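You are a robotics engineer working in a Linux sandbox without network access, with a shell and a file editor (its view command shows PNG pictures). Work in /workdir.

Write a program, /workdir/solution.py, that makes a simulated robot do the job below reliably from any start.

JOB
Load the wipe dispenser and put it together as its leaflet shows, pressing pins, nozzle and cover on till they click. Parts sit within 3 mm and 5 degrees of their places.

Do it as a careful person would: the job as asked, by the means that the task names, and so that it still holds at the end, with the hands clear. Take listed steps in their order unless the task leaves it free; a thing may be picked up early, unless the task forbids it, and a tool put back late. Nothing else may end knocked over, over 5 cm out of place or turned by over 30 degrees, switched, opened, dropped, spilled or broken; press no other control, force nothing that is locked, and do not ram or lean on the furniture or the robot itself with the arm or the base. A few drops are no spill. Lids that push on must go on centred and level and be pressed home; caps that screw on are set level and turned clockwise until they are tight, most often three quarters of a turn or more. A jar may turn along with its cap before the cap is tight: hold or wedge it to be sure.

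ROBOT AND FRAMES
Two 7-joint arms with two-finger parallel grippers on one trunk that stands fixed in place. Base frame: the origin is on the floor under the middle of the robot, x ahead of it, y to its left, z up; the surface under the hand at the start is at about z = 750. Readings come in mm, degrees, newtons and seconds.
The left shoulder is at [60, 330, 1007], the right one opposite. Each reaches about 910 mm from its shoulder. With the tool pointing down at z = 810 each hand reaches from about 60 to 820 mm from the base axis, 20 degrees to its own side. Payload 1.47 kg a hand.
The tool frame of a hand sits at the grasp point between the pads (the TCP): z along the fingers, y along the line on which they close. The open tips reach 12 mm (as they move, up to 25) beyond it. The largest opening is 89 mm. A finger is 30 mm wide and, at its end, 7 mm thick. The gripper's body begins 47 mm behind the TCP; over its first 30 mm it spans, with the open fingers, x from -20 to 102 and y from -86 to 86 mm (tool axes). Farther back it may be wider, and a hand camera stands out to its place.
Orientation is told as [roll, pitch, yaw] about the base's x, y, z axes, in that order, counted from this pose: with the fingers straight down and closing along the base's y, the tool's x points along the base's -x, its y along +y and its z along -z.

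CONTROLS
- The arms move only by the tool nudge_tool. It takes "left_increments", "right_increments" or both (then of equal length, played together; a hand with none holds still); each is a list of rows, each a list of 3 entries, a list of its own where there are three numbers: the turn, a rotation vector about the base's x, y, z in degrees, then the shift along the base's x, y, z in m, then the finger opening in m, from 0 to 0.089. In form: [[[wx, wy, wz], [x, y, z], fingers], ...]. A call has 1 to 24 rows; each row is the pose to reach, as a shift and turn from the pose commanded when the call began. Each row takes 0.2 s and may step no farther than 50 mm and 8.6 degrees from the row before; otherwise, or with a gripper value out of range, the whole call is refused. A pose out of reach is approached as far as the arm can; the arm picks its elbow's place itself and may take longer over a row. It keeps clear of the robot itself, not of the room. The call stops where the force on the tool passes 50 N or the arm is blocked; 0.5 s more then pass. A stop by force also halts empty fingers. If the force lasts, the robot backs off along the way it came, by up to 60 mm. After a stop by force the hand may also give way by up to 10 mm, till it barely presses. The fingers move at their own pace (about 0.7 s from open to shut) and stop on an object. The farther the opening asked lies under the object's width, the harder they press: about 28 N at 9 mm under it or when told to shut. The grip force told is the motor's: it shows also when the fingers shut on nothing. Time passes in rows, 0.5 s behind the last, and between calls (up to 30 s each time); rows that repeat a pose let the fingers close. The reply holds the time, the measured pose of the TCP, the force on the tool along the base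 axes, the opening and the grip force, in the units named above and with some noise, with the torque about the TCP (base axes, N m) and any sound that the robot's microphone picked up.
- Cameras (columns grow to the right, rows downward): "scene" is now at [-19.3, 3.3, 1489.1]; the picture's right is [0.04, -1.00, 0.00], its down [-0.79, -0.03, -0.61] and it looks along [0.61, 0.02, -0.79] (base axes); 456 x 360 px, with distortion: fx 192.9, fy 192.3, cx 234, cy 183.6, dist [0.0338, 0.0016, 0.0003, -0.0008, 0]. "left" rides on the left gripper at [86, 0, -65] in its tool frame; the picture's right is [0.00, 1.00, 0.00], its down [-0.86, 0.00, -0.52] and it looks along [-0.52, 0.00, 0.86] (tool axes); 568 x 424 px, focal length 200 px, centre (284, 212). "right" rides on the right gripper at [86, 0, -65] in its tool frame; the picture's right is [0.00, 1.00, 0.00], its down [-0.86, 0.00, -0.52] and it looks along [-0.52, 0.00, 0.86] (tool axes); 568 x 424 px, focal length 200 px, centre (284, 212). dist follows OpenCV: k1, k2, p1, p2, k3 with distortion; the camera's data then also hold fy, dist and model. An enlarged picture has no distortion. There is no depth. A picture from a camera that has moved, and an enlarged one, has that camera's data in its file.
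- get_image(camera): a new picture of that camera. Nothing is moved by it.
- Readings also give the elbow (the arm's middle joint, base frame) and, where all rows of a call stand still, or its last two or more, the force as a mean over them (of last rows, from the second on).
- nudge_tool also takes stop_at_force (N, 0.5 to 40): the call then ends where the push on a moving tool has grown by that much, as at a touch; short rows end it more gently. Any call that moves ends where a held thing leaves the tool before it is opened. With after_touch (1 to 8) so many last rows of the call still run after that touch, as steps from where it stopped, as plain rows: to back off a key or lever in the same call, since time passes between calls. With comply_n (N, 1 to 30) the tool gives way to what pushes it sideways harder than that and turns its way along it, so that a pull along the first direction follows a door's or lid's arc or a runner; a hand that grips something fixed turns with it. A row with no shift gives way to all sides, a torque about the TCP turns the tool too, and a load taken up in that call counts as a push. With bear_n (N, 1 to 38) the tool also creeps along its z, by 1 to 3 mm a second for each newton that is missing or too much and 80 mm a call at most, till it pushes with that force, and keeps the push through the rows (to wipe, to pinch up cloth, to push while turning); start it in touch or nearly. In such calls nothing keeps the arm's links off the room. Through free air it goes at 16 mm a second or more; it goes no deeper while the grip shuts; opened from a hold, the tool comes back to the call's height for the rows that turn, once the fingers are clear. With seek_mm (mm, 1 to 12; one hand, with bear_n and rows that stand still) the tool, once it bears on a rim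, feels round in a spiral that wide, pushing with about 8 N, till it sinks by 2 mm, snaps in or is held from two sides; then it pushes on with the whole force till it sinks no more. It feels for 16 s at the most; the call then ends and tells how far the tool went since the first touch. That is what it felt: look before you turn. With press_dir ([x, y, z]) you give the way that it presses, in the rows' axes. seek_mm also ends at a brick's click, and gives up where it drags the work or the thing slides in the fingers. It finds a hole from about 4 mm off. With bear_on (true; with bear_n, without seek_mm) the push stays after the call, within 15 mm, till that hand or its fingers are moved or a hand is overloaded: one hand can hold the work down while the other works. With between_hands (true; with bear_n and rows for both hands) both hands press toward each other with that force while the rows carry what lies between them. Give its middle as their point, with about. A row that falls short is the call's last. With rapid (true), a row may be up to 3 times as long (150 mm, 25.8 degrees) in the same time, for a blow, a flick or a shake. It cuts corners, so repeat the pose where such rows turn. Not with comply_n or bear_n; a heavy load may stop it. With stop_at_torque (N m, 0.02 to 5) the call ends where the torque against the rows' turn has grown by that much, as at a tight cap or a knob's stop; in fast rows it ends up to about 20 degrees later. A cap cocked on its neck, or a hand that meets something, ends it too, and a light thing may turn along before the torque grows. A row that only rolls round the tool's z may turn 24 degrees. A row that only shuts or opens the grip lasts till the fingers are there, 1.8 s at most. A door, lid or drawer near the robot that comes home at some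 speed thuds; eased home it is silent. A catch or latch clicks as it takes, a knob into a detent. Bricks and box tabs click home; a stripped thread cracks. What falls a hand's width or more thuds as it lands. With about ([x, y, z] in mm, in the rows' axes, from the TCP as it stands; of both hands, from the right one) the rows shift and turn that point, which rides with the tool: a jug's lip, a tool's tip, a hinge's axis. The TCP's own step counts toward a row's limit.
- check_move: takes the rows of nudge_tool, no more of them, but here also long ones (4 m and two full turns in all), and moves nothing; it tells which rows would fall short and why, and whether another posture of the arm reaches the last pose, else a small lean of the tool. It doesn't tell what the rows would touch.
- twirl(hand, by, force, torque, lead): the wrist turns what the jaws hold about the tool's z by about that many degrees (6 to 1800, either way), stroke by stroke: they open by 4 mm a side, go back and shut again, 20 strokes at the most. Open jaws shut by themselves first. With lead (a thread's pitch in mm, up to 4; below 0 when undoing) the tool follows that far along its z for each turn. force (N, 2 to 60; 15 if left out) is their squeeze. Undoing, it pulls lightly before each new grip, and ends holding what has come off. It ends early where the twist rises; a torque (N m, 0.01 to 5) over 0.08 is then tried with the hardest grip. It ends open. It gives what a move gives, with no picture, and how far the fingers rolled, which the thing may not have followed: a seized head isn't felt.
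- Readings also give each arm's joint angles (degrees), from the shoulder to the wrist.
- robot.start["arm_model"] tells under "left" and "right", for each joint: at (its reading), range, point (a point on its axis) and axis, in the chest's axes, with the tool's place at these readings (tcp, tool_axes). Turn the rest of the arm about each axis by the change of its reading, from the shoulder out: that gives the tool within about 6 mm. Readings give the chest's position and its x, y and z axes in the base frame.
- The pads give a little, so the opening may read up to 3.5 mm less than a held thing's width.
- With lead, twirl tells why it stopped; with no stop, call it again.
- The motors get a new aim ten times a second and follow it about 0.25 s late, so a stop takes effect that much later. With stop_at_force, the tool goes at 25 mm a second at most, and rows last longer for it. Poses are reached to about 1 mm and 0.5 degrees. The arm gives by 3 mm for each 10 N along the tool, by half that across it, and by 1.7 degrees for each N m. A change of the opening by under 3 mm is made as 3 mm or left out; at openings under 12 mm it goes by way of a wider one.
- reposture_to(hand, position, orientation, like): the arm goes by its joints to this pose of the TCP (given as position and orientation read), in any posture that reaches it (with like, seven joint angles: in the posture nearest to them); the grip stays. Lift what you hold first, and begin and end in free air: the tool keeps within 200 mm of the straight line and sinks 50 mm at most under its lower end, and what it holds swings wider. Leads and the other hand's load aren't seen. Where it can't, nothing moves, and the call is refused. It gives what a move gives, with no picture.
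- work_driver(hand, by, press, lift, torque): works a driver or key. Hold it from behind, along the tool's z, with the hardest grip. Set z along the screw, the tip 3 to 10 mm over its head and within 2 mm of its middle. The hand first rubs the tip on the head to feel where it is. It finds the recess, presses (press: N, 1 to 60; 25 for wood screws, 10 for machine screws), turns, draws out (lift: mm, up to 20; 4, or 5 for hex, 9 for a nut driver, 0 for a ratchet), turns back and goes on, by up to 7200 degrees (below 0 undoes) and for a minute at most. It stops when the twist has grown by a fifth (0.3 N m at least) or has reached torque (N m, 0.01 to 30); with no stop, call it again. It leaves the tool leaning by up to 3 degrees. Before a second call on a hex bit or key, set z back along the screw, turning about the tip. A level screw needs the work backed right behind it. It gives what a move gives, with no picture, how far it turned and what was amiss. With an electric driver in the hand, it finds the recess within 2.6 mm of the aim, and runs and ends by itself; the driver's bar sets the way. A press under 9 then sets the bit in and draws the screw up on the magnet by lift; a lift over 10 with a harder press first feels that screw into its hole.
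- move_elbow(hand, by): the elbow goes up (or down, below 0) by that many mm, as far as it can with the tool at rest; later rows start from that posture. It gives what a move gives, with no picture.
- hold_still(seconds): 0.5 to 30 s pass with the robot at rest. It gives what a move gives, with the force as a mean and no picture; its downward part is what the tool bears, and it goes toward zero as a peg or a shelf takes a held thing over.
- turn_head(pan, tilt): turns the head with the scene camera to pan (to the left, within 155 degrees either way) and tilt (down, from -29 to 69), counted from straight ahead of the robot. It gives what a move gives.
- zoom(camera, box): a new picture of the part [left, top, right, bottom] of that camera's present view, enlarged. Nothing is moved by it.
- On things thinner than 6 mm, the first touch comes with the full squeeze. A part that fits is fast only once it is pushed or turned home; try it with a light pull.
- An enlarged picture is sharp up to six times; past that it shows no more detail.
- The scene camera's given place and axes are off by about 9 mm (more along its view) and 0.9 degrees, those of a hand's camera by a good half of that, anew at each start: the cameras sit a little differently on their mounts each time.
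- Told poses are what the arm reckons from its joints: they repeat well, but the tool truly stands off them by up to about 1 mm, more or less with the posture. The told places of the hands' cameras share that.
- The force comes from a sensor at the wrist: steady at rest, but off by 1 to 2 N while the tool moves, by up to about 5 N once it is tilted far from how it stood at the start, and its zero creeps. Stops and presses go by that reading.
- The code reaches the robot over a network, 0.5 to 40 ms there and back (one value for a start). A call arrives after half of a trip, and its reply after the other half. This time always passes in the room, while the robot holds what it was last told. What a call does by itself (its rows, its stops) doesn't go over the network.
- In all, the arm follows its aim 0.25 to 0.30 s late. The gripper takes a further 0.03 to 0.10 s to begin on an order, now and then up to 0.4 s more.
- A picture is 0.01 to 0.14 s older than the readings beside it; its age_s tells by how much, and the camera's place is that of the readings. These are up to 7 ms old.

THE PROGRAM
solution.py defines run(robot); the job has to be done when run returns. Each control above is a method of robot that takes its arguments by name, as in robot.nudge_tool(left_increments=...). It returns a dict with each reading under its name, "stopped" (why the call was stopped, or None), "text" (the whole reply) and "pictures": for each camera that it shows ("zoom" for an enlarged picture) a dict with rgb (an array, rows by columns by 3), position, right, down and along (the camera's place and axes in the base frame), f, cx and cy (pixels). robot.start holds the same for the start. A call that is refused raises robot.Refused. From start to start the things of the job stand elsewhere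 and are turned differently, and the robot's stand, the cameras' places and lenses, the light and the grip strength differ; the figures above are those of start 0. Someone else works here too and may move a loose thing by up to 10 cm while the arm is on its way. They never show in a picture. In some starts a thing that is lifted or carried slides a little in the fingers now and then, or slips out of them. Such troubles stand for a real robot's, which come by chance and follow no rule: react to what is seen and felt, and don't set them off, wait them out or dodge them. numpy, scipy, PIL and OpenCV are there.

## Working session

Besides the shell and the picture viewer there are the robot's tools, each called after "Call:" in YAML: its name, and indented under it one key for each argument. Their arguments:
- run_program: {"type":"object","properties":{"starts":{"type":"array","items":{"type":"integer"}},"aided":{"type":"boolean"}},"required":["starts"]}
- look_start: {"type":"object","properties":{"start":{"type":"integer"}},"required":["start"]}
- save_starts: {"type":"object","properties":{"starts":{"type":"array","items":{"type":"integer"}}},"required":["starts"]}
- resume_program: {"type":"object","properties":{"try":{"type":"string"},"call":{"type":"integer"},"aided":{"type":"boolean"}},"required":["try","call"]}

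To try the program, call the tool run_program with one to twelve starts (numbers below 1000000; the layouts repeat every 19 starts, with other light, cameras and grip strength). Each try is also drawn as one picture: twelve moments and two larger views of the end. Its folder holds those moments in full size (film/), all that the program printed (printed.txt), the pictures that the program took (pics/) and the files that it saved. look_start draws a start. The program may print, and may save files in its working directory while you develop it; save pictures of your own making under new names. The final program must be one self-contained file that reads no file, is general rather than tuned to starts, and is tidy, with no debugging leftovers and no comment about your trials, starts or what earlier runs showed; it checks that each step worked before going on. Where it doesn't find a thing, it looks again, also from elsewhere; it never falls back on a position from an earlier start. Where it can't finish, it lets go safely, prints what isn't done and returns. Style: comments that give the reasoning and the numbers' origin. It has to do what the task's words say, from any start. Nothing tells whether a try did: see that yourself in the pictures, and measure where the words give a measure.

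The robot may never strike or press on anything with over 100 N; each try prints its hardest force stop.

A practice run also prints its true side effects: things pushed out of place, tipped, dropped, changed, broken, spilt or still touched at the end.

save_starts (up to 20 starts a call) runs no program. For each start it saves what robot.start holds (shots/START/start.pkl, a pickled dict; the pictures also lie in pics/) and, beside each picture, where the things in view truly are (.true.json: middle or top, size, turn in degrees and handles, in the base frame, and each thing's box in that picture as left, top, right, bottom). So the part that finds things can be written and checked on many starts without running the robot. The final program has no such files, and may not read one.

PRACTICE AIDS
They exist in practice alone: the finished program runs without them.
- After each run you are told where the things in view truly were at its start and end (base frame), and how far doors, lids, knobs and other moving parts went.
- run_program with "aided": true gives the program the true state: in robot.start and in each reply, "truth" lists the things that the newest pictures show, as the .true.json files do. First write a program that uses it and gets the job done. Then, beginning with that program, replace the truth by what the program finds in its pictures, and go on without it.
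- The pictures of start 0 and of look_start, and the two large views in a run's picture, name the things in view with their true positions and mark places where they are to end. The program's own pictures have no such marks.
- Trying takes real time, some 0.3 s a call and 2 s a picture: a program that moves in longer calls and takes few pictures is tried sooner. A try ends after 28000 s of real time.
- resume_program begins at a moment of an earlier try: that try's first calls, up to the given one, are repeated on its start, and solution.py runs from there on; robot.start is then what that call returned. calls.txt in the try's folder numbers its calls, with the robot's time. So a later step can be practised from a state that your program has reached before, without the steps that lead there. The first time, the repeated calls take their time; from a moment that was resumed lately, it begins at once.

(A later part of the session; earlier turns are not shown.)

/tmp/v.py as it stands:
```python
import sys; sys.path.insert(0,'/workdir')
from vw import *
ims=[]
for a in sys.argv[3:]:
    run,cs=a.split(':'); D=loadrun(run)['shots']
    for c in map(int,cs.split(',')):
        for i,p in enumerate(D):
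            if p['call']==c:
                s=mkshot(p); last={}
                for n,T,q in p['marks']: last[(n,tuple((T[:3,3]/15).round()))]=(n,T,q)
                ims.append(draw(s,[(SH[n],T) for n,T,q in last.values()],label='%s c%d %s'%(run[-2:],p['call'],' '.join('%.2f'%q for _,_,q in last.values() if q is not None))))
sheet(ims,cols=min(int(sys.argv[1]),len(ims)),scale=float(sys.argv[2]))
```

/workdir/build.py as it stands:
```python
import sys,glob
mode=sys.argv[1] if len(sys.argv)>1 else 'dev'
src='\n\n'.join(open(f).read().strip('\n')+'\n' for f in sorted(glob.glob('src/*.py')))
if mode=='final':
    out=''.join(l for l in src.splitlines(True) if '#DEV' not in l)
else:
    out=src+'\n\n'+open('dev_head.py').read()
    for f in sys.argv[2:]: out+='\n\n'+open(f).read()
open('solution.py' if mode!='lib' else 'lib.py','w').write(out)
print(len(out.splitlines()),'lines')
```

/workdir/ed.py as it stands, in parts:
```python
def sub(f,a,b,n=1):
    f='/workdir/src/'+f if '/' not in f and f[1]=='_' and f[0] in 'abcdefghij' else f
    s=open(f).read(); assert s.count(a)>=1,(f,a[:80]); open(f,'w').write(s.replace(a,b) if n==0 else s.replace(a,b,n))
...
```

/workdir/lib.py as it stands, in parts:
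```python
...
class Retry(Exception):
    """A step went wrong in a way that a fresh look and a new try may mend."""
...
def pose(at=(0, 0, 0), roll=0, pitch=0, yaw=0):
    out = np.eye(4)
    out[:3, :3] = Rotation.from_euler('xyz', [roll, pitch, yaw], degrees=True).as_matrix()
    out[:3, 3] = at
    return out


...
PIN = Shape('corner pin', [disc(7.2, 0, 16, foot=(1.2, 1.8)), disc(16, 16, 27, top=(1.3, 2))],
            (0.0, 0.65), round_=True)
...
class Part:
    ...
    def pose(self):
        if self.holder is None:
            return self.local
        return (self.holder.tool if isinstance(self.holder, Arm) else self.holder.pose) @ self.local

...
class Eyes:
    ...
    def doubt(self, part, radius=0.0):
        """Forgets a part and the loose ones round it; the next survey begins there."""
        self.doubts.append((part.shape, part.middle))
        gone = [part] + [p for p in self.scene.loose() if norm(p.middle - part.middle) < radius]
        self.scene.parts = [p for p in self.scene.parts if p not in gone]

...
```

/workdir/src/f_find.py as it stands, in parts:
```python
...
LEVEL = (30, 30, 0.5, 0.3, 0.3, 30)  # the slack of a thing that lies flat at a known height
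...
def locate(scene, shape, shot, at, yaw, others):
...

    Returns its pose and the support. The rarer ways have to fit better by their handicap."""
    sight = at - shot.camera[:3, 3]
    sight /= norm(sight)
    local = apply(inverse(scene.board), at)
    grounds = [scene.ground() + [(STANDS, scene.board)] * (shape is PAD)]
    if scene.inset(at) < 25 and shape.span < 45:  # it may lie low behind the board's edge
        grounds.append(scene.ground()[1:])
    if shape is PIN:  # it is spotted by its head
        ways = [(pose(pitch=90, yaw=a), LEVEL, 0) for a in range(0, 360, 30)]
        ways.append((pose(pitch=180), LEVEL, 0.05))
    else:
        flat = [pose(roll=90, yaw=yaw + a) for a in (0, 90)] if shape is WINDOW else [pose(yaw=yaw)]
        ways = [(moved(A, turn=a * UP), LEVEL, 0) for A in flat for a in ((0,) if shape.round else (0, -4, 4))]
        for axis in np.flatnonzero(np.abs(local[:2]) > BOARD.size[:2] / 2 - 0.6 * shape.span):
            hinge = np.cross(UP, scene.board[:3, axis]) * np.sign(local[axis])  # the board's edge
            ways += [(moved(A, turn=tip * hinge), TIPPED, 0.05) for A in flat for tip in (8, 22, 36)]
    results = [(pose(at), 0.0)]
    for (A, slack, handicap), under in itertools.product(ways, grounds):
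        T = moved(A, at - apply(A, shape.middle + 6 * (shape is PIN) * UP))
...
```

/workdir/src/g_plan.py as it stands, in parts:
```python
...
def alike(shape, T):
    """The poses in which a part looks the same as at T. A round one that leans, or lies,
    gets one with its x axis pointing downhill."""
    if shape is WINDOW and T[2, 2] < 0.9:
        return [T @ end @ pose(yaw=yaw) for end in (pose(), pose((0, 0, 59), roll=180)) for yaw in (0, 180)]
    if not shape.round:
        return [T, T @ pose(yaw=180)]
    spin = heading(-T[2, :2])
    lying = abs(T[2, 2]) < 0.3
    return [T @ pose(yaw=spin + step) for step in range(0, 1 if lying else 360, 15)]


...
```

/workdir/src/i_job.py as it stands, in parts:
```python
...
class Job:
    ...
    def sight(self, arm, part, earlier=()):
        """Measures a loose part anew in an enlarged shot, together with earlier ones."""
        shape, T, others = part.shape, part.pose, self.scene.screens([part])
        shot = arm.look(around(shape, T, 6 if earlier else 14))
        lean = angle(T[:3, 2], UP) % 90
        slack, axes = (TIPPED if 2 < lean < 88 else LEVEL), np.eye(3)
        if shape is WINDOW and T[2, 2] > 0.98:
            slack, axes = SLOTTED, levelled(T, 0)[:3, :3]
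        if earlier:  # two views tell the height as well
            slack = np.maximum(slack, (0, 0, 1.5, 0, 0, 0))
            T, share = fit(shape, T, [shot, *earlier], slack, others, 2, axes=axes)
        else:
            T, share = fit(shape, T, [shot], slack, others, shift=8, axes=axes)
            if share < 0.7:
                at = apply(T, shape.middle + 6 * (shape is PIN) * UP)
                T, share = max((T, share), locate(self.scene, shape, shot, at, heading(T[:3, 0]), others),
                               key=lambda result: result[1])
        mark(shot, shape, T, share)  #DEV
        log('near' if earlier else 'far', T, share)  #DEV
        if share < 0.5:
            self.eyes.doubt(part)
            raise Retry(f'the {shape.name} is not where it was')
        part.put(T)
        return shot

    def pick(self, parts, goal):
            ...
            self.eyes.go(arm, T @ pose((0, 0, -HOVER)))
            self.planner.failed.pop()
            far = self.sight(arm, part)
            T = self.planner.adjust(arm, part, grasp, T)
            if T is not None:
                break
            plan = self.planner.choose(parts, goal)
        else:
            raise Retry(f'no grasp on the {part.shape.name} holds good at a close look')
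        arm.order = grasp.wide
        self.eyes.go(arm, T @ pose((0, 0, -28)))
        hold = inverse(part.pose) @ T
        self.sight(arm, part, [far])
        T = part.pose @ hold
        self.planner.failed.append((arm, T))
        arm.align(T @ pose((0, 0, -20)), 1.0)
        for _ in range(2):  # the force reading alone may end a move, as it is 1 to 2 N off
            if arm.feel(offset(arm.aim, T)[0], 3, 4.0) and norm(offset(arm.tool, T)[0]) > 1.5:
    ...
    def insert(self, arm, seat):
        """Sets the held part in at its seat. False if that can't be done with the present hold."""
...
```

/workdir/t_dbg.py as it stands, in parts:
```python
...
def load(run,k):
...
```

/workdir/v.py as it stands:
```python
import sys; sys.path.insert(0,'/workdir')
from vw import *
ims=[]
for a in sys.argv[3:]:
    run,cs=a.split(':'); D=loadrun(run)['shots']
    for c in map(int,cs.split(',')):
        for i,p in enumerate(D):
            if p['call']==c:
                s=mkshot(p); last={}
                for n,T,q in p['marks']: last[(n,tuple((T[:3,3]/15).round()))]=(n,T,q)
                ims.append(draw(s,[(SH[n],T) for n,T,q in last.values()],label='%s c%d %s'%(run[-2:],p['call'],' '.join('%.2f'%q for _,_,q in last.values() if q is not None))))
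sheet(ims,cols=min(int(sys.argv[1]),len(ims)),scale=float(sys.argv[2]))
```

```bash
cd /workdir; awk '/STATE 10/,0' runs/031_start82/log.txt | grep -v '     \. ' | cut -c1-140 | head -50; grep -n "over 50\|force" runs/031_start82/log.txt | grep -v stop_at | head -3 | cut -c1-250
```

```text
 403 STATE 10
 403 pick corner pin right [503.0 -193.7 787.7 | 0.0 0.0 -32.2] 16 32 None
 408 far [491.4 -189.9 769.6 | 166.5 90.0 134.0] 1.0
 410 near [492.1 -190.3 768.0 | 8.4 90.0 -24.7] 1.0
 413 gripped 15.7 28.2 [-0.85 -0.13 -1.61]
 415 in hand [ 0.52 -0.58  0.08] [-0.   -1.24  0.1 ] 1.0
 421 staged [469.6 -252.3 769.7 | 90.0 90.0 179.8]
 421 pick corner pin right [469.8 -217.1 789.6 | 0.0 53.0 89.8] 16 32 10
 424 far [467.4 -236.2 788.8 | 180.0 -0.0 -180.0] 0.76
 424 pick corner pin right [482.3 -239.8 803.3 | -0.0 -35.0 166.3] 7.2 23.2 None
 428 far [476.4 -254.7 769.6 | -56.8 90.0 57.9] 0.68
 428 pick corner pin right [461.7 -222.7 789.5 | 0.0 53.0 114.7] 16 32 10
 431 far [468.3 -255.7 769.7 | 5.5 90.0 96.3] 0.62
 431 RETRY no grasp on the corner pin holds good at a close look
 432 pick corner pin right [467.8 -220.5 789.5 | 0.0 53.0 90.8] 16 32 10
 434 far [467.6 -235.9 788.8 | 180.0 -0.0 -180.0] 0.77
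 434 pick corner pin right [482.4 -240.1 803.3 | -0.0 -35.0 164.3] 7.2 23.2 None
 438 far [475.9 -254.7 769.6 | -172.4 90.0 -58.2] 0.72
 438 pick corner pin right [461.4 -222.6 789.4 | -0.0 53.0 114.3] 16 32 10
 441 far [468.4 -255.8 769.7 | 1.7 90.0 92.8] 0.61
 441 RETRY no grasp on the corner pin holds good at a close look
 442 pick corner pin right [467.7 -220.7 789.5 | 0.0 53.0 91.1] 16 32 10
 444 far [467.8 -235.7 788.8 | 180.0 -0.0 -180.0] 0.8
 444 pick corner pin right [482.9 -238.1 803.3 | -0.0 -35.0 171.3] 7.2 23.2 None
 448 far [476.1 -254.2 769.6 | 43.0 90.0 158.9] 0.68
 448 pick corner pin right [460.7 -222.6 789.5 | -0.0 53.0 116.0] 16 32 10
 451 far [468.1 -255.7 769.7 | 10.9 90.0 101.7] 0.61
 451 RETRY no grasp on the corner pin holds good at a close look
 452 pick corner pin right [467.6 -220.5 789.5 | -0.0 53.0 90.8] 16 32 10
 454 far [467.6 -235.9 788.8 | 180.0 -0.0 -180.0] 0.77
 454 pick corner pin right [482.9 -236.5 803.3 | -0.0 -35.0 177.9] 7.2 23.2 None
 458 far [476.2 -253.2 769.7 | -4.6 90.0 112.1] 0.71
 458 pick corner pin right [460.4 -221.8 789.5 | 0.0 53.0 116.7] 16 32 10
 461 far [468.3 -255.5 769.7 | 8.9 90.0 99.6] 0.61
 461 RETRY no grasp on the corner pin holds good at a close look
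 462 pick corner pin right [467.9 -220.3 789.5 | 0.0 53.0 90.7] 16 32 10
 464 far [467.6 -236.1 788.8 | 180.0 -0.0 -180.0] 0.77
 464 pick corner pin right [483.0 -237.0 803.3 | -0.0 -35.0 176.7] 7.2 23.2 None
 468 far [476.1 -253.3 769.7 | -4.3 90.0 112.5] 0.71
 468 pick corner pin right [460.2 -221.9 789.5 | -0.0 53.0 116.8] 16 32 10
 471 far [468.3 -255.4 769.7 | 4.3 90.0 94.9] 0.61
 471 RETRY no grasp on the corner pin holds good at a close look
 472 pick corner pin right [467.9 -220.2 789.5 | -0.0 53.0 90.6] 16 32 10
 474 far [467.7 -235.9 788.8 | 180.0 -0.0 -180.0] 0.79
 474 pick corner pin right [483.0 -237.3 803.3 | -0.0 -35.0 175.0] 7.2 23.2 None
 478 far [476.6 -253.8 769.7 | -0.2 90.0 116.4] 0.72
 478 pick corner pin right [460.8 -222.4 789.5 | 0.0 53.0 116.6] 16 32 10
 481 far [468.5 -255.6 769.7 | 11.4 90.0 102.1] 0.63
 481 RETRY no grasp on the corner pin holds good at a close look
 482 pick corner pin right [468.1 -220.4 789.5 | -0.0 53.0 90.7] 16 32 10
339: 267      . r 3  [629.3 -113.4 875.8 | 1.6 -0.2 -59.9] F [ 0.48  0.58 29.86] w 0.0 23.0 q [19, 30, 2, 91, -1, 57, -99] stopped in row 3 (right hand): the force on the tool passed its limit at 50 N (the readings are from after the heard: snap
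```

```bash
cd /workdir; python3 build.py lib; python3 v.py 3 0.8 031_start82:408,410,415,424,428,431
```

```text
2103 lines
```

View /workdir/pics/m1.png

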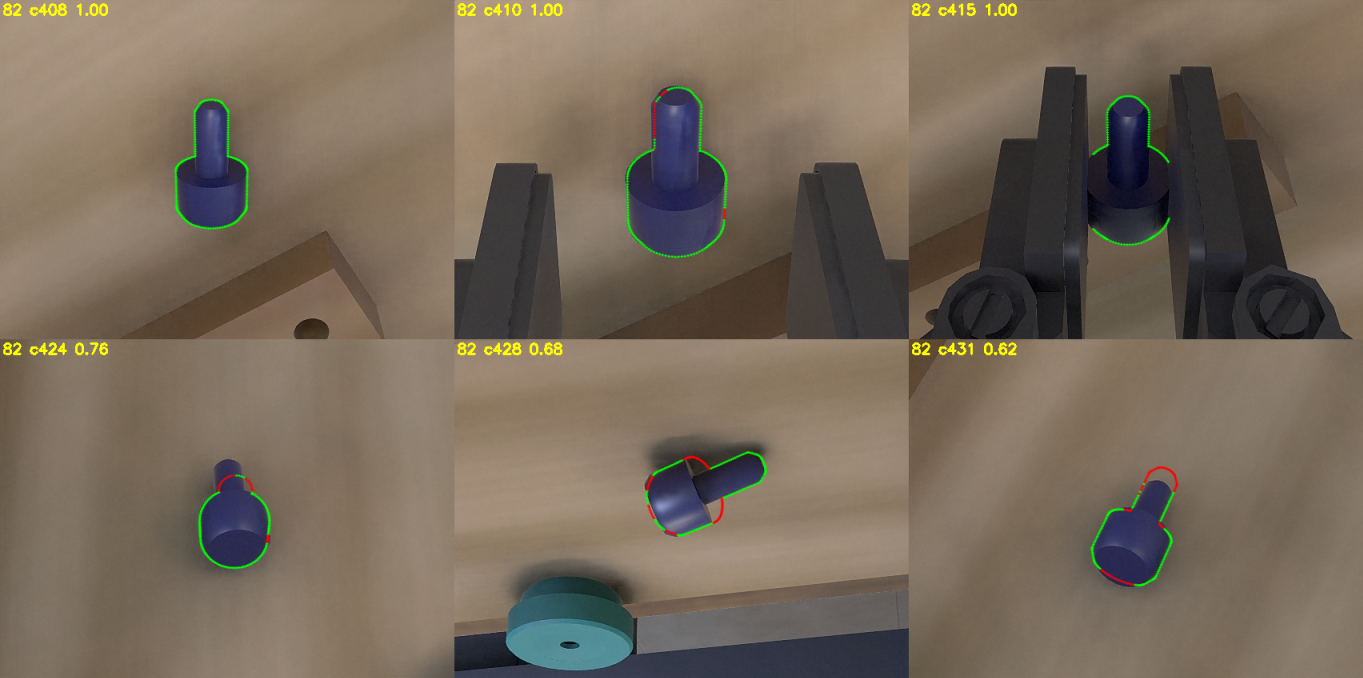

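```bash
cd /workdir; cat > /tmp/e.py <<'EOF'
import sys; sys.path.insert(0,'/workdir')
from ed import *
sub('f_find.py','''    if shape is PIN:  # it is spotted by its head
        ways = [(pose(pitch=90, yaw=a), LEVEL, 0) for a in range(0, 360, 30)]
        ways.append((pose(pitch=180), LEVEL, 0.05))
''','''    if shape is PIN:  # it lies on its head's side, is tipped by 17 degrees onto its tip, or stands on its head
        ways = [(pose(pitch=pitch, yaw=a), LEVEL, handicap)
                for pitch, handicap in ((90, 0), (73, 0.04)) for a in range(0, 360, 30)]
        ways.append((pose(pitch=180), LEVEL, 0.05))
''')
sub('g_plan.py','lying = abs(T[2, 2]) < 0.3','lying = abs(T[2, 2]) < 0.4')
sub('i_job.py','''        else:
            raise Retry(f'no grasp on the {part''','''        else:
            self.eyes.doubt(part)
            raise Retry(f'no grasp on the {part''')
sub('i_job.py','''            if share < 0.7:
                at = apply''','''            if share < 0.8:
                at = apply''')
EOF
python3 /tmp/e.py; python3 build.py lib; python3 - <<'EOF'
import pickle
S=pickle.load(open('runs/029_start59/shots.pkl','rb'))['shots']
t=S[-3]['truth']; print(type(t), t.keys() if isinstance(t,dict) else len(t))
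for x in (t['things'] if isinstance(t,dict) else t)[:20]:
    if x['name'] in('wipe refill','weight plate','dispenser case'): print(x)
EOF
cat vw.py | head -40; awk '$1>=340 && $1<=352' runs/031_start80/log.txt | cut -c1-190;  awk '$1>=415 && $1<=440' runs/031_start89/log.txt | cut -c1-170
```

```text
2105 lines
<class 'list'> 16
{'name': 'wipe refill', 'centre': [501.0, 11.0, 792.0], 'size': [124.0, 56.0, 16.0], 'yaw': -90.0, 'tilt': 0, 'foot_top_z': [784.0, 800.0]}
{'name': 'wipe refill', 'centre': [500.0, 10.0, 808.0], 'size': [124.0, 56.0, 16.0], 'yaw': -90.0, 'tilt': 0, 'foot_top_z': [800.0, 816.0]}
{'name': 'weight plate', 'centre': [500.0, 10.0, 823.0], 'size': [124.0, 56.0, 14.0], 'yaw': 90.0, 'tilt': 0, 'foot_top_z': [816.0, 830.0]}
{'name': 'dispenser case', 'centre': [500.0, 10.0, 798.0], 'size': [168.0, 84.0, 72.0], 'yaw': -90.0, 'tilt': 0, 'foot_top_z': [762.0, 834.0]}
import sys,pickle,glob,importlib
from lib import *
import lib
from pk import sheet
SH={v.name:v for v in vars(lib).values() if isinstance(v,Shape)}
class FA: pass
def loadrun(run):
    d=sorted(glob.glob(f'/workdir/runs/{run}*/shots.pkl'))[-1]
    return pickle.load(open(d,'rb'))
def mkshot(p,mount=None):
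    a=FA(); a.tool=p['tool']; a.mount=p['mount'] if mount is None else mount; a.side=p['side']
    rgb=cv2.imdecode(p['jpg'],1)
    scr=[(fingers(round(p['opening'])) if n=='fingers' else SH[n],T) for n,T in p['screens']]
    s=Shot(dict(rgb=rgb,f=p['f'],cx=p['cx'],cy=p['cy']),a,scr); s.raw=rgb; s.p=p
    return s
def draw(shot,items,others=(),label=''):
    im=(255*(shot.raw/255)**0.75).astype(np.uint8).copy()
    for sh,T in items:
        e=Edges(shot,sh,T,others)
        if len(e.uv)==0: continue
        g,st=e.search(0.9); good=(np.abs(g)<np.maximum(0.5*e.scale,1))&(st>EDGE_MIN)
        for (u,v),g in zip(e.uv,good): cv2.circle(im,(int(u*16-8),int(v*16-8)),14,(0,255,0) if g else (255,0,0),-1,cv2.LINE_AA,4)
    cv2.putText(im,label,(3,18),0,0.6,(255,255,0),2)
    return im
if __name__=='__main__':
    D=loadrun(sys.argv[1])['shots']; sel=sys.argv[2]
    if sel.startswith('c'):
        a,b=map(int,sel[1:].split(':')); idx=[i for i,p in enumerate(D) if a<=p['call']<=b]
    else: idx=eval(f'list(range(len(D)))[{sel}]') if ':' in sel else eval(f'[{sel}]')
    ims=[]
    for i in idx:
        p=D[i]; s=mkshot(p); last={}
        for n,T,q in p['marks']: last[(n,tuple((T[:3,3]/15).round()))]=(n,T,q)
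        ims.append(draw(s,[(SH[n],T) for n,T,q in last.values()],label='%d c%d %s %s'%(i,p['call'],p['side'][0],' '.join('%.2f'%q for _,_,q in last.values() if q is not None))))
    cols=int(sys.argv[3]) if len(sys.argv)>3 else 4
    sheet(ims,cols=min(cols,len(ims)),scale=float(sys.argv[4]) if len(sys.argv)>4 else 0.7)
 340      . l 7  [406.0 -200.8 862.3 | -0.1 44.8 -148.4] F [ 0.09 -0.49  0.39] w 31.9 0.2 q [72, 46, -2, 74, -44, 77, 120] 
 341 far [495.7 -148.6 770.3 | 178.0 90.0 28.7] 1.0
 342      . l 4  [450.4 -175.8 810.8 | 0.0 44.8 -149.4] F [-0.02  0.08  0.16] w 31.9 0.0 q [70, 49, -5, 79, -45, 67, 121] 
 343 near [495.9 -148.5 769.6 | -177.0 90.0 33.6] 1.0
 344      . l 3  [455.2 -172.5 805.1 | 0.0 44.8 -149.4] F [-0.17  0.06  0.54] w 31.9 0.1 q [69, 49, -6, 80, -45, 66, 121] 
 345      . l 7 {'stop_at_force': 4.0} [467.8 -165.4 791.0 | 0.1 44.8 -149.3] F [-0.5 -0.2  1.9] w 31.9 0.0 q [68, 50, -6, 80, -46, 64, 121] 
 346      . l 4  [468.0 -165.2 791.4 | 0.2 45.0 -149.1] F [-0.43  0.3   1.87] w 16.1 28.1 q [68, 50, -6, 80, -46, 64, 121] 
 346 gripped 16.1 28.1 [-0.41 -0.01 -0.7 ]
 347      . l 6  [467.6 -165.5 830.5 | -0.1 45.2 -149.5] F [-0.13  0.15  0.81] w 16.1 27.6 q [69, 46, -6, 80, -45, 66, 118] 
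 347 RETRY no free way for the left arm
 348      . l 8  [467.7 -165.2 886.3 | -0.1 45.2 -149.5] F [-0.2  0.2  0.6] w 16.1 28.0 q [69, 42, -6, 79, -44, 71, 114] 
 349      . l 6  [378.7 -57.1 916.0 | -0.2 45.2 -149.5] F [-0.67  0.37  0.59] w 16.1 28.0 q [73, 15, -5, 115, -48, 68, 124] 
 349 time_s: 514.8
 349 RETRY the left arm fell short by 54 mm
 350      . l 2  [378.9 -57.1 940.2 | -0.1 45.2 -149.5] F [-0.3 -0.1  0.3] w 16.1 27.8 q [73, 12, -4, 114, -47, 71, 122] 
 351      . l 0 reposture [526.3 28.7 942.3 | -0.2 -45.2 -120.4] F [0.4 0.4 0.5] w 16.1 28.3 q [16, 25, 0, 95, 45, 78, 59] 
 352      . l 3  [526.1 28.6 942.2 | -0.2 -45.1 -120.4] F [0.36 0.36 0.59] w 16.1 27.9 q [16, 25, 0, 96, 45, 78, 59] 
 415 in hand [-0.29 -0.23  0.61] [ 0.12  1.52 -0.09] 1.0
 416 track [650.3 8.6 762.1 | 0.0 0.0 -90.7] 0.44 2
 417      . l 3  [626.3 -46.0 879.6 | 0.0 -38.5 -105.6] F [-1.45 -1.   -0.83] w 15.7 27.9 q [22, 44, 0, 76, 44, 63, 76] 
 417 aligned (0, 0) [0.04 0.42 0.03]
 418      . l 5 {'stop_at_force': 3} [626.5 -45.7 870.0 | 0.0 -38.5 -105.6] F [-1.4 -1.2 -0.3] w 15.7 27.9 q [22, 44, 0, 76, 44, 63, 75] 
 418 lowered corner pin False 10.37 [-1.4 -1.2 -0.3]
 419      . l 4  [626.5 -45.7 870.0 | 0.1 -38.5 -105.6] F [-1.5  -1.07 -0.72] w 35.7 0.0 q [22, 44, 0, 76, 44, 63, 75] 
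 420      . l 7  [626.3 -45.3 939.8 | 0.1 -38.5 -105.6] F [-1.6  -1.01 -0.72] w 35.7 0.1 q [22, 40, 0, 72, 42, 69, 81] 
 421 in case [69.0 -27.1 72.4 | 0.0 0.0 -15.0] 0.09
 422      . l 0 reposture [591.1 -1.5 967.5 | -0.0 12.2 115.0] F [-0.4 -0.4 -0.4] w 35.7 0.0 q [29, 23, 1, 90, 8, 58, -39] 
 423      . l 3  [591.2 -1.6 967.3 | 0.1 12.2 115.1] F [-0.32 -0.36 -0.44] w 35.7 0.1 q [29, 23, 1, 90, 8, 58, -39] 
 424 in case [76.5 -32.0 72.3 | -0.1 0.0 -15.0] 0.39
 425      . l 0 reposture [515.8 -114.1 925.0 | -0.2 37.9 -155.3] F [0.2 0.1 0.7] w 35.7 0.1 q [56, 30, -1, 90, -43, 61, 102] 
 426      . l 3  [515.7 -114.0 924.9 | -0.2 37.9 -155.4] F [ 0.2  -0.02  0.62] w 35.7 0.1 q [56, 30, -1, 90, -43, 61, 102] 
 427 in case [79.2 -28.8 72.2 | -0.0 0.3 -15.0] 0.24
 427 RETRY the corner pin does not sit right
 428      . l 2  [515.8 -114.0 939.8 | -0.2 37.9 -155.4] F [0.2 0.2 0.7] w 35.7 0.1 q [56, 29, -1, 89, -43, 62, 101] 
 429      . l 0 reposture [350.1 349.8 1039.6 | 0.0 -0.0 60.0] F [ 0.2 -0.2 -0.2] w 35.7 0.1 q [-2, -37, -1, 138, -1, 80, -123] 
 430      . l 3  [350.4 349.8 1039.7 | 0.0 -0.0 60.0] F [ 0.14 -0.15 -0.06] w 35.7 0.0 q [-2, -37, -1, 138, -1, 80, -123] 
 431      . r 0 reposture [670.3 -114.7 960.4 | -0.1 12.1 -45.2] F [-0.4 -0.8 -1. ] w 0.0 21.5 q [16, 46, 0, 51, 10, 89, -120] 
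 432      . r 3  [670.3 -115.1 960.6 | -0.1 12.1 -45.2] F [-0.17 -0.78 -1.07] w 0.0 22.1 q [16, 46, 0, 51, 10, 89, -120] 
 434 in case [75.4 -33.2 73.5 | -0.1 -0.0 -0.0] 0.35
 434 spot corner pin [572.8 -126.2 769.8 | -14.4 90.0 -161.6] 1.0
 434 found corner pin [572.8 -126.2 769.8 | -14.4 90.0 -161.6]
 434 pick corner pin left [543.3 -145.3 789.6 | -0.0 53.0 -147.1] 16 32 10
 435      . r 0 reposture [349.9 -350.1 1040.0 | 0.2 -0.1 -60.0] F [-0.1 -0.5 -0.9] w 0.0 21.1 q [-2, -38, -1, 138, -1, 80, -123] 
 436      . r 3  [349.9 -350.0 1039.8 | 0.1 -0.1 -59.9] F [-0.19 -0.67 -0.98] w 0.0 21.9 q [-2, -38, -1, 138, -1, 80, -123] 
 436 RETRY no free way for the left arm
 437      . l 1  [350.4 349.8 1039.7 | 0.0 -0.0 60.0] F [ 0.01 -0.03 -0.1 ] w 31.6 0.1 q [-2, -37, -1, 138, -1, 80, -123] 
 437 pick corner pin left [541.8 -146.2 788.1 | 0.0 60.0 -147.1] 16 32 10
 438      . l 0 reposture [382.6 -83.4 970.0 | -0.3 60.2 -147.5] F [ 0.3 -0.4  0.8] w 31.6 0.1 q [74, 22, 1, 102, -56, 86, 128] 
 439      . l 7  [468.3 -192.9 838.1 | -0.3 60.2 -147.4] F [ 0.62 -0.84  0.88] w 31.6 0.2 q [71, 60, -2, 62, -57, 84, 123] 
 440 far [573.4 -126.0 769.7 | -169.7 90.0 44.0] 1.0
```

```bash
cd /workdir; awk '$1>=405 && $1<=416' runs/031_start89/log.txt | cut -c1-150 | grep -v '     \. '; echo;  awk '$1>=245 && $1<=285' runs/031_start77/log.txt | cut -c1-150 | sed -E 's/ q \[[^]]*\]//' | head -50; python3 v.py 4 0.6 031_start89:412,413,415,416,421,424,427,434
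```

```text
 407 gripped 15.7 28.2 [0.02 0.2  0.39]
 412 in hand [-0.13 -0.22  0.47] [ 0.12  1.66 -0.1 ] 1.0
 413 track [650.5 9.3 762.8 | 0.0 -0.0 -90.7] 0.89 1
 415 in hand [-0.29 -0.23  0.61] [ 0.12  1.52 -0.09] 1.0
 416 track [650.3 8.6 762.1 | 0.0 0.0 -90.7] 0.44 2

 245      . r 6  [517.3 -405.0 829.0 | -0.0 53.0 64.9] F [-0.15  0.21  0.03] w 15.9 28.2 
 246      . r 3  [517.1 -405.4 859.8 | -0.0 53.0 64.9] F [-0.67 -0.12  0.54] w 15.9 28.1 
 247      . r 0 reposture [625.5 -103.2 945.5 | -0.1 -37.1 105.1] F [0.  0.2 0.3] w 15.9 27.8 
 248      . r 3  [625.3 -103.5 945.7 | -0.2 -37.1 105.1] F [ 0.04 -0.34 -0.35] w 15.9 28.4 
 249 in hand [0.06 0.25 0.09] [-0.31  0.96  0.24] 0.81
 250 track [599.6 -39.6 761.4 | -0.0 -0.0 -90.2] 0.99 1
 251      . r 4  [633.3 -134.1 883.7 | -0.5 -38.0 104.9] F [ 0.03 -0.04 -0.26] w 15.9 28.1 
 252 in hand [-0.02  0.18  0.19] [-0.28  1.12  0.22] 0.82
 253 track [599.5 -39.3 761.2 | -0.1 0.0 -90.2] 1.0 2
 254      . r 3  [633.8 -134.1 878.6 | -0.6 -37.9 104.9] F [-0.01 -0.26  0.02] w 15.9 28.1 
 254 aligned (0, 0) [-0.29 -0.19 -0.5 ]
 255      . r 6 {'stop_at_force': 3} [633.8 -134.0 869.7 | -0.5 -38.0 104.9] F [0.1 0.  0.5] w 15.5 27.8 stopped in row 6
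 255 lowered corner pin True 11.6 [0.1 0.  0.5]
 256      . r 1 {'stop_at_force': 5} [633.8 -134.0 869.9 | -0.6 -38.0 105.0] F [-0.7 -0.4  2.5] w 15.5 27.5 
 256 lowered corner pin False 11.8 [-0.7 -0.4  2.5]
 257      . r 1 {'stop_at_force': 8} [633.8 -134.0 868.8 | -0.1 -38.4 104.7] F [-1.2 -0.8  4.5] w 15.5 27.6 
 257 lowered corner pin False 10.7 [-1.2 -0.8  4.5]
 258      . r 4  [634.0 -134.1 867.3 | -0.3 -38.4 104.8] F [-0.13 -0.36  0.75] w 35.5 0.2 
 259      . r 7  [633.9 -134.8 937.1 | -0.3 -38.4 104.8] F [-0.22  0.    0.24] w 35.5 0.1 
 260 in case [75.3 32.5 73.3 | 0.8 -1.1 -165.0] 0.74
 261      . r 0 reposture [668.9 -172.5 966.8 | -0.1 12.0 -54.9] F [ 0.1 -0.3  0. ] w 35.5 0.0 
 262      . r 3  [668.8 -172.4 966.5 | -0.2 12.0 -55.0] F [-0.02 -0.13  0.09] w 35.5 0.0 
 263 in case [77.0 32.8 72.9 | 1.0 -1.3 -165.0] 0.76
 264      . r 0 reposture [623.1 -124.8 985.1 | -0.1 -13.9 -114.9] F [0.1 0.  0.2] w 35.5 0.1 
 265      . r 3  [623.1 -124.8 984.9 | -0.2 -13.8 -114.8] F [ 0.15 -0.07  0.18] w 35.5 0.1 
 266 in case [78.5 32.7 73.2 | 1.2 -1.1 -165.0] 0.81
 267      . r 0 reposture [523.4 -65.4 922.4 | 0.1 37.9 155.3] F [-0.4 -0.3  0.4] w 35.5 0.1 
 268      . r 3  [523.8 -65.5 922.6 | 0.1 37.8 155.3] F [-0.33 -0.25  0.4 ] w 35.5 0.0 
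 269 in case [77.7 33.8 73.9 | -0.0 -1.1 -165.0] 1.0
 269 RETRY the corner pin does not sit right
 270      . r 2  [524.0 -65.9 941.0 | 0.1 37.8 155.3] F [-0.4 -0.2  0.1] w 35.5 0.1 
 271      . r 0 reposture [677.9 -164.7 960.3 | 0.2 12.1 -45.1] F [-0.2  0.1  0. ] w 35.5 0.0 
 272      . r 3  [677.7 -164.9 960.1 | 0.1 12.0 -45.1] F [-0.16  0.13  0.  ] w 35.5 0.1 
 274 in case [77.3 32.6 73.9 | -1.9 1.4 -0.0] 0.79
 274 found corner pin [631.8 -116.8 835.1 | -2.0 1.4 -90.3]
 274 pick corner pin right [636.1 -137.3 869.6 | 2.2 -38.7 97.5] 16 32 10
 275      . r 0 reposture [647.7 -198.4 947.4 | 2.2 -38.7 97.5] F [0.  0.2 0.2] w 35.5 0.1 
 276      . r 3  [647.7 -198.3 947.4 | 2.2 -38.7 97.5] F [0.08 0.14 0.27] w 31.4 0.1 
 277 far [628.4 -112.8 835.5 | -11.9 7.0 -91.1] 1.0
 278      . r 4  [648.9 -155.8 885.2 | 14.0 -45.8 94.8] F [ 0.23 -0.05 -0.26] w 31.4 0.0 
 279 near [628.7 -114.4 836.4 | -12.0 7.2 -91.1] 1.0
 280      . r 3  [646.8 -151.4 880.6 | 13.9 -46.2 94.9] F [ 0.29 -0.03  0.13] w 31.4 0.0 
 281      . r 7 {'stop_at_force': 4.0} [640.1 -137.5 866.8 | 13.9 -46.3 94.9] F [0.  0.2 0.3] w 31.4 0.2 
 282      . r 4  [640.2 -137.6 867.0 | 13.9 -46.3 94.9] F [0.2  0.   0.41] w 15.5 27.9 
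 282 gripped 15.5 27.9 [ 0.24 -0.32  0.09]
 283      . r 6  [640.4 -137.8 907.2 | 13.9 -46.3 94.9] F [0.22 0.07 0.23] w 15.5 27.7 
 284      . r 4  [625.4 -102.6 944.2 | 0.1 -37.0 104.8] F [-0.04  0.    0.04] w 15.5 27.7 
 285 in hand [ 0.    0.12 -0.31] [-0.16  0.13  0.12] 0.89
```

View /workdir/pics/m1.png

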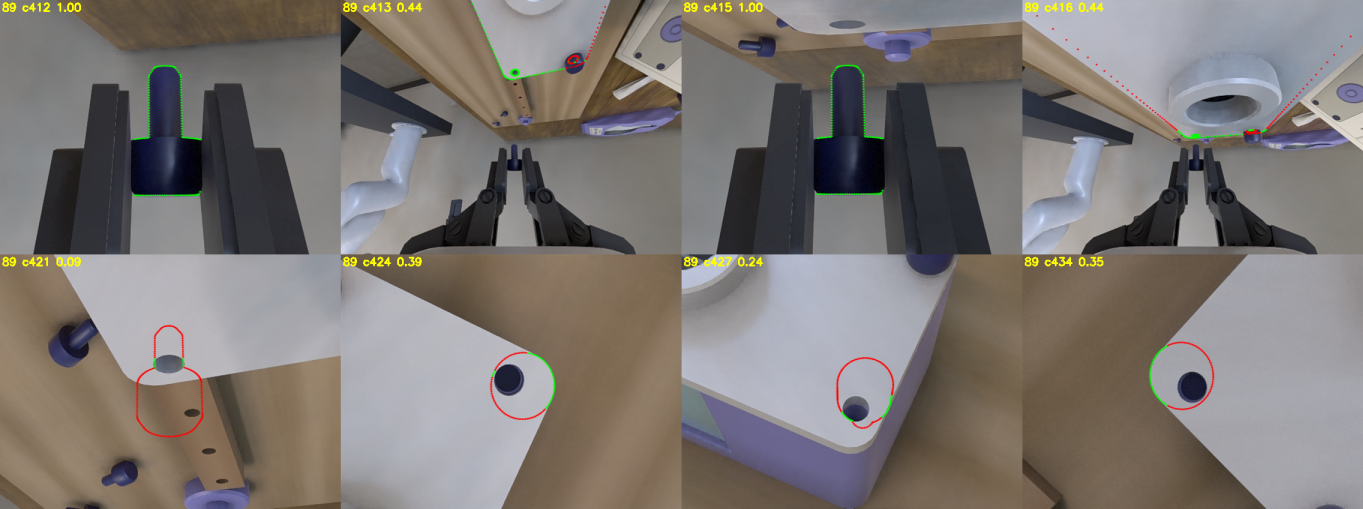

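```bash
cd /workdir; sed -n '300,304p' runs/031_start91/calls.txt | cut -c1-260; grep -n "STATE" runs/031_start91/log.txt | awk '{print $2,$4}' | tr '\n' ';'; awk '/STATE 7/,0' runs/031_start91/log.txt | grep "True$\|in case\|track" | cut -c1-100; wc -l runs/031_start91/calls.txt
```

```text
300 453.4 s nudge_tool
301 455.0 s nudge_tool
302 456.8 s nudge_tool
303 458.2 s nudge_tool
304 461.2 s reposture_to
57 -1;69 0;91 1;115 2;138 3;159 4;182 5;207 6;231 7;276 8;335 9;397 10;457 11;498 12;535 13; 245 track [550.2 -41.0 762.2 | -0.1 -0.1 -90.1] 0.97 1
 248 track [550.1 -41.0 762.2 | -0.2 -0.1 -90.1] 1.0 2
 255 in case [73.8 27.8 73.7 | 0.2 -1.4 -150.0] 1.0
 274 press -1.58 [-3.24  3.27 22.47] [-1.2  0.5] True
 276 in case [74.1 28.5 61.7 | -0.0 0.0 0.0] 1.0
 307 track [549.4 -40.6 761.7 | -0.1 0.0 -90.0] 0.96 1
 310 track [549.3 -40.9 761.9 | -0.1 -0.0 -90.0] 0.94 2
 317 in case [74.4 -29.2 72.4 | 0.1 -1.3 180.0] 1.0
 333 press -0.88 [-0.59  2.11 15.92] [-1.1  0.2] True
 335 in case [74.1 -29.1 61.7 | 0.1 0.4 0.0] 1.0
 369 track [550.2 -39.9 761.0 | -0.1 0.0 -89.7] 0.98 1
 372 track [550.4 -39.6 761.2 | -0.1 0.1 -89.6] 0.99 2
 379 in case [-74.6 28.4 72.5 | -0.2 -0.9 -15.0] 1.0
 395 press 0.37 [-1.24 -0.16 15.01] [-0.7  0. ] True
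 397 in case [-75.4 29.1 61.8 | 0.2 0.0 -0.0] 0.99
 427 track [550.5 -39.4 760.7 | -0.0 0.1 -89.6] 1.0 1
 430 track [550.5 -39.4 760.7 | -0.1 0.1 -89.5] 1.0 2
 437 in case [-75.6 -28.6 73.1 | 0.2 -1.5 -45.0] 1.0
 454 press 0.68 [-3.64 -1.96 20.66] [-1.7 -0.5] True
 455 press 0.58 [-5.47 -1.46 22.72] [-1.7 -0.5] True
 457 in case [-76.5 -28.8 62.0 | -0.3 0.4 -0.0] 0.99
 473 track [551.0 -38.5 762.3 | -0.0 -0.0 -89.3] 0.96 1
 476 track [551.1 -38.6 762.1 | 0.0 0.0 -89.3] 0.9 2
 481 in case [0.5 0.4 81.0 | 0.1 -0.4 -165.0] 0.98
 496 press -0.87 [-0.27 -0.13 26.81] [-0.4 -0.4] True
 498 in case [0.4 -0.6 79.9 | -1.1 0.3 0.0] 1.0
 512 track [550.4 -39.3 762.4 | -0.0 0.0 -89.2] 1.0 1
 515 track [550.5 -39.3 762.2 | -0.0 -0.0 -89.3] 1.0 2
 520 in case [-0.5 0.1 89.3 | 0.2 0.0 -60.0] 1.0
 533 press -1.18 [-1.05 -0.81 21.55] [-0.4 -0.6] True
 535 in case [-0.3 -0.0 87.5 | -0.3 -0.1 -0.0] 1.0
537 runs/031_start91/calls.txt
```

```bash
cd /workdir; cat > solution.py <<'EOF'
def run(robot):
    pass
EOF
```

```text
(no output)
```

Call:
resume_program:
  try: "031_start91"
  call: 335

```text
start 91: the program ran to its end; ended at 496 s after 0 calls; force stops 0; side effects: none; picture: runs/032_start91/film.png
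truly, at the start (base frame, mm): moisture pad middle [610.0, 175.0, 775.0], turned -90.0 degrees; wipe refill middle [513.0, 158.0, 770.0], turned 71.0 degrees; wipe refill middle [392.0, 183.0, 770.0], turned -95.0 degrees; weight plate middle [418.0, -10.0, 769.0], turned -24.0 degrees; side window middle [505.0, 326.0, 792.0], turned 0.0 degrees; side window middle [505.0, 286.0, 792.0], turned 0.0 degrees; dispenser lid middle [600.0, -265.0, 773.0], turned -90.0 degrees; corner pin middle [404.0, -159.0, 770.0], turned -47.0 degrees; corner pin middle [502.0, -415.0, 770.0], turned 171.0 degrees; corner pin middle [548.0, -398.0, 770.0], turned 163.0 degrees; corner pin middle [533.0, -166.0, 770.0], turned 50.0 degrees; nozzle middle [453.0, -214.0, 770.0], turned 122.0 degrees; nozzle cover middle [372.0, -357.0, 775.0], turned 123.0 degrees; dispenser case middle [550.0, -40.0, 798.0], turned -90.0 degrees; dispenser parts board middle [505.0, -40.0, 764.0], turned -90.0 degrees
truly, at the end (base frame, mm): moisture pad middle [551.0, -41.0, 779.0], turned 90.0 degrees; wipe refill middle [550.0, -40.0, 792.0], turned -90.0 degrees; wipe refill middle [551.0, -40.0, 808.0], turned 90.0 degrees; weight plate middle [551.0, -41.0, 823.0], turned -90.0 degrees; side window middle [587.0, -40.0, 804.0], turned -90.0 degrees; side window middle [514.0, -41.0, 804.0], turned -90.0 degrees; dispenser lid middle [550.0, -41.0, 839.0], turned 90.0 degrees; corner pin middle [579.0, -115.0, 837.0], turned -73.0 degrees; corner pin middle [501.0, -417.0, 770.0], turned -100.0 degrees; corner pin middle [521.0, -116.0, 838.0], turned -90.0 degrees; corner pin middle [535.0, -167.0, 770.0], turned -40.0 degrees; nozzle middle [453.0, -214.0, 770.0], turned 122.0 degrees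; nozzle cover middle [372.0, -357.0, 775.0], turned 123.0 degrees; dispenser case middle [550.0, -40.0, 798.0], turned -90.0 degrees; dispenser parts board middle [505.0, -40.0, 764.0], turned -90.0 degrees; dispenser leaflet middle [771.0, 0.0, 883.0], turned -90.0 degrees
```

Call:
resume_program:
  try: "031_start91"
  call: 457

```text
start 91: the program ran to its end; ended at 675 s after 0 calls; force stops 0; side effects: none; picture: runs/033_start91/film.png
truly, at the start (base frame, mm): moisture pad middle [610.0, 175.0, 775.0], turned -90.0 degrees; wipe refill middle [513.0, 158.0, 770.0], turned 71.0 degrees; wipe refill middle [392.0, 183.0, 770.0], turned -95.0 degrees; weight plate middle [418.0, -10.0, 769.0], turned -24.0 degrees; side window middle [505.0, 326.0, 792.0], turned 0.0 degrees; side window middle [505.0, 286.0, 792.0], turned 0.0 degrees; dispenser lid middle [600.0, -265.0, 773.0], turned -90.0 degrees; corner pin middle [404.0, -159.0, 770.0], turned -47.0 degrees; corner pin middle [502.0, -415.0, 770.0], turned 171.0 degrees; corner pin middle [548.0, -398.0, 770.0], turned 163.0 degrees; corner pin middle [533.0, -166.0, 770.0], turned 50.0 degrees; nozzle middle [453.0, -214.0, 770.0], turned 122.0 degrees; nozzle cover middle [372.0, -357.0, 775.0], turned 123.0 degrees; dispenser case middle [550.0, -40.0, 798.0], turned -90.0 degrees; dispenser parts board middle [505.0, -40.0, 764.0], turned -90.0 degrees
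truly, at the end (base frame, mm): side window middle [514.0, -41.0, 804.0], turned -90.0 degrees; dispenser lid middle [551.0, -40.0, 839.0], turned 90.0 degrees; corner pin middle [579.0, -115.0, 837.0], turned -73.0 degrees; corner pin middle [521.0, -115.0, 838.0], turned -90.0 degrees; nozzle middle [453.0, -214.0, 770.0], turned 122.0 degrees; nozzle cover middle [372.0, -357.0, 775.0], turned 123.0 degrees; dispenser case middle [550.0, -40.0, 798.0], turned -90.0 degrees; dispenser parts board middle [505.0, -40.0, 764.0], turned -90.0 degrees; dispenser leaflet middle [771.0, 0.0, 883.0], turned -90.0 degrees; wet wipe middle [778.0, -286.0, 759.0], its own corners [[790.0, -267.0, 756.0], [825.0, -245.0, 753.0], [730.0, -333.0, 772.0], [738.0, -345.0, 750.0]], 27% lying open
```

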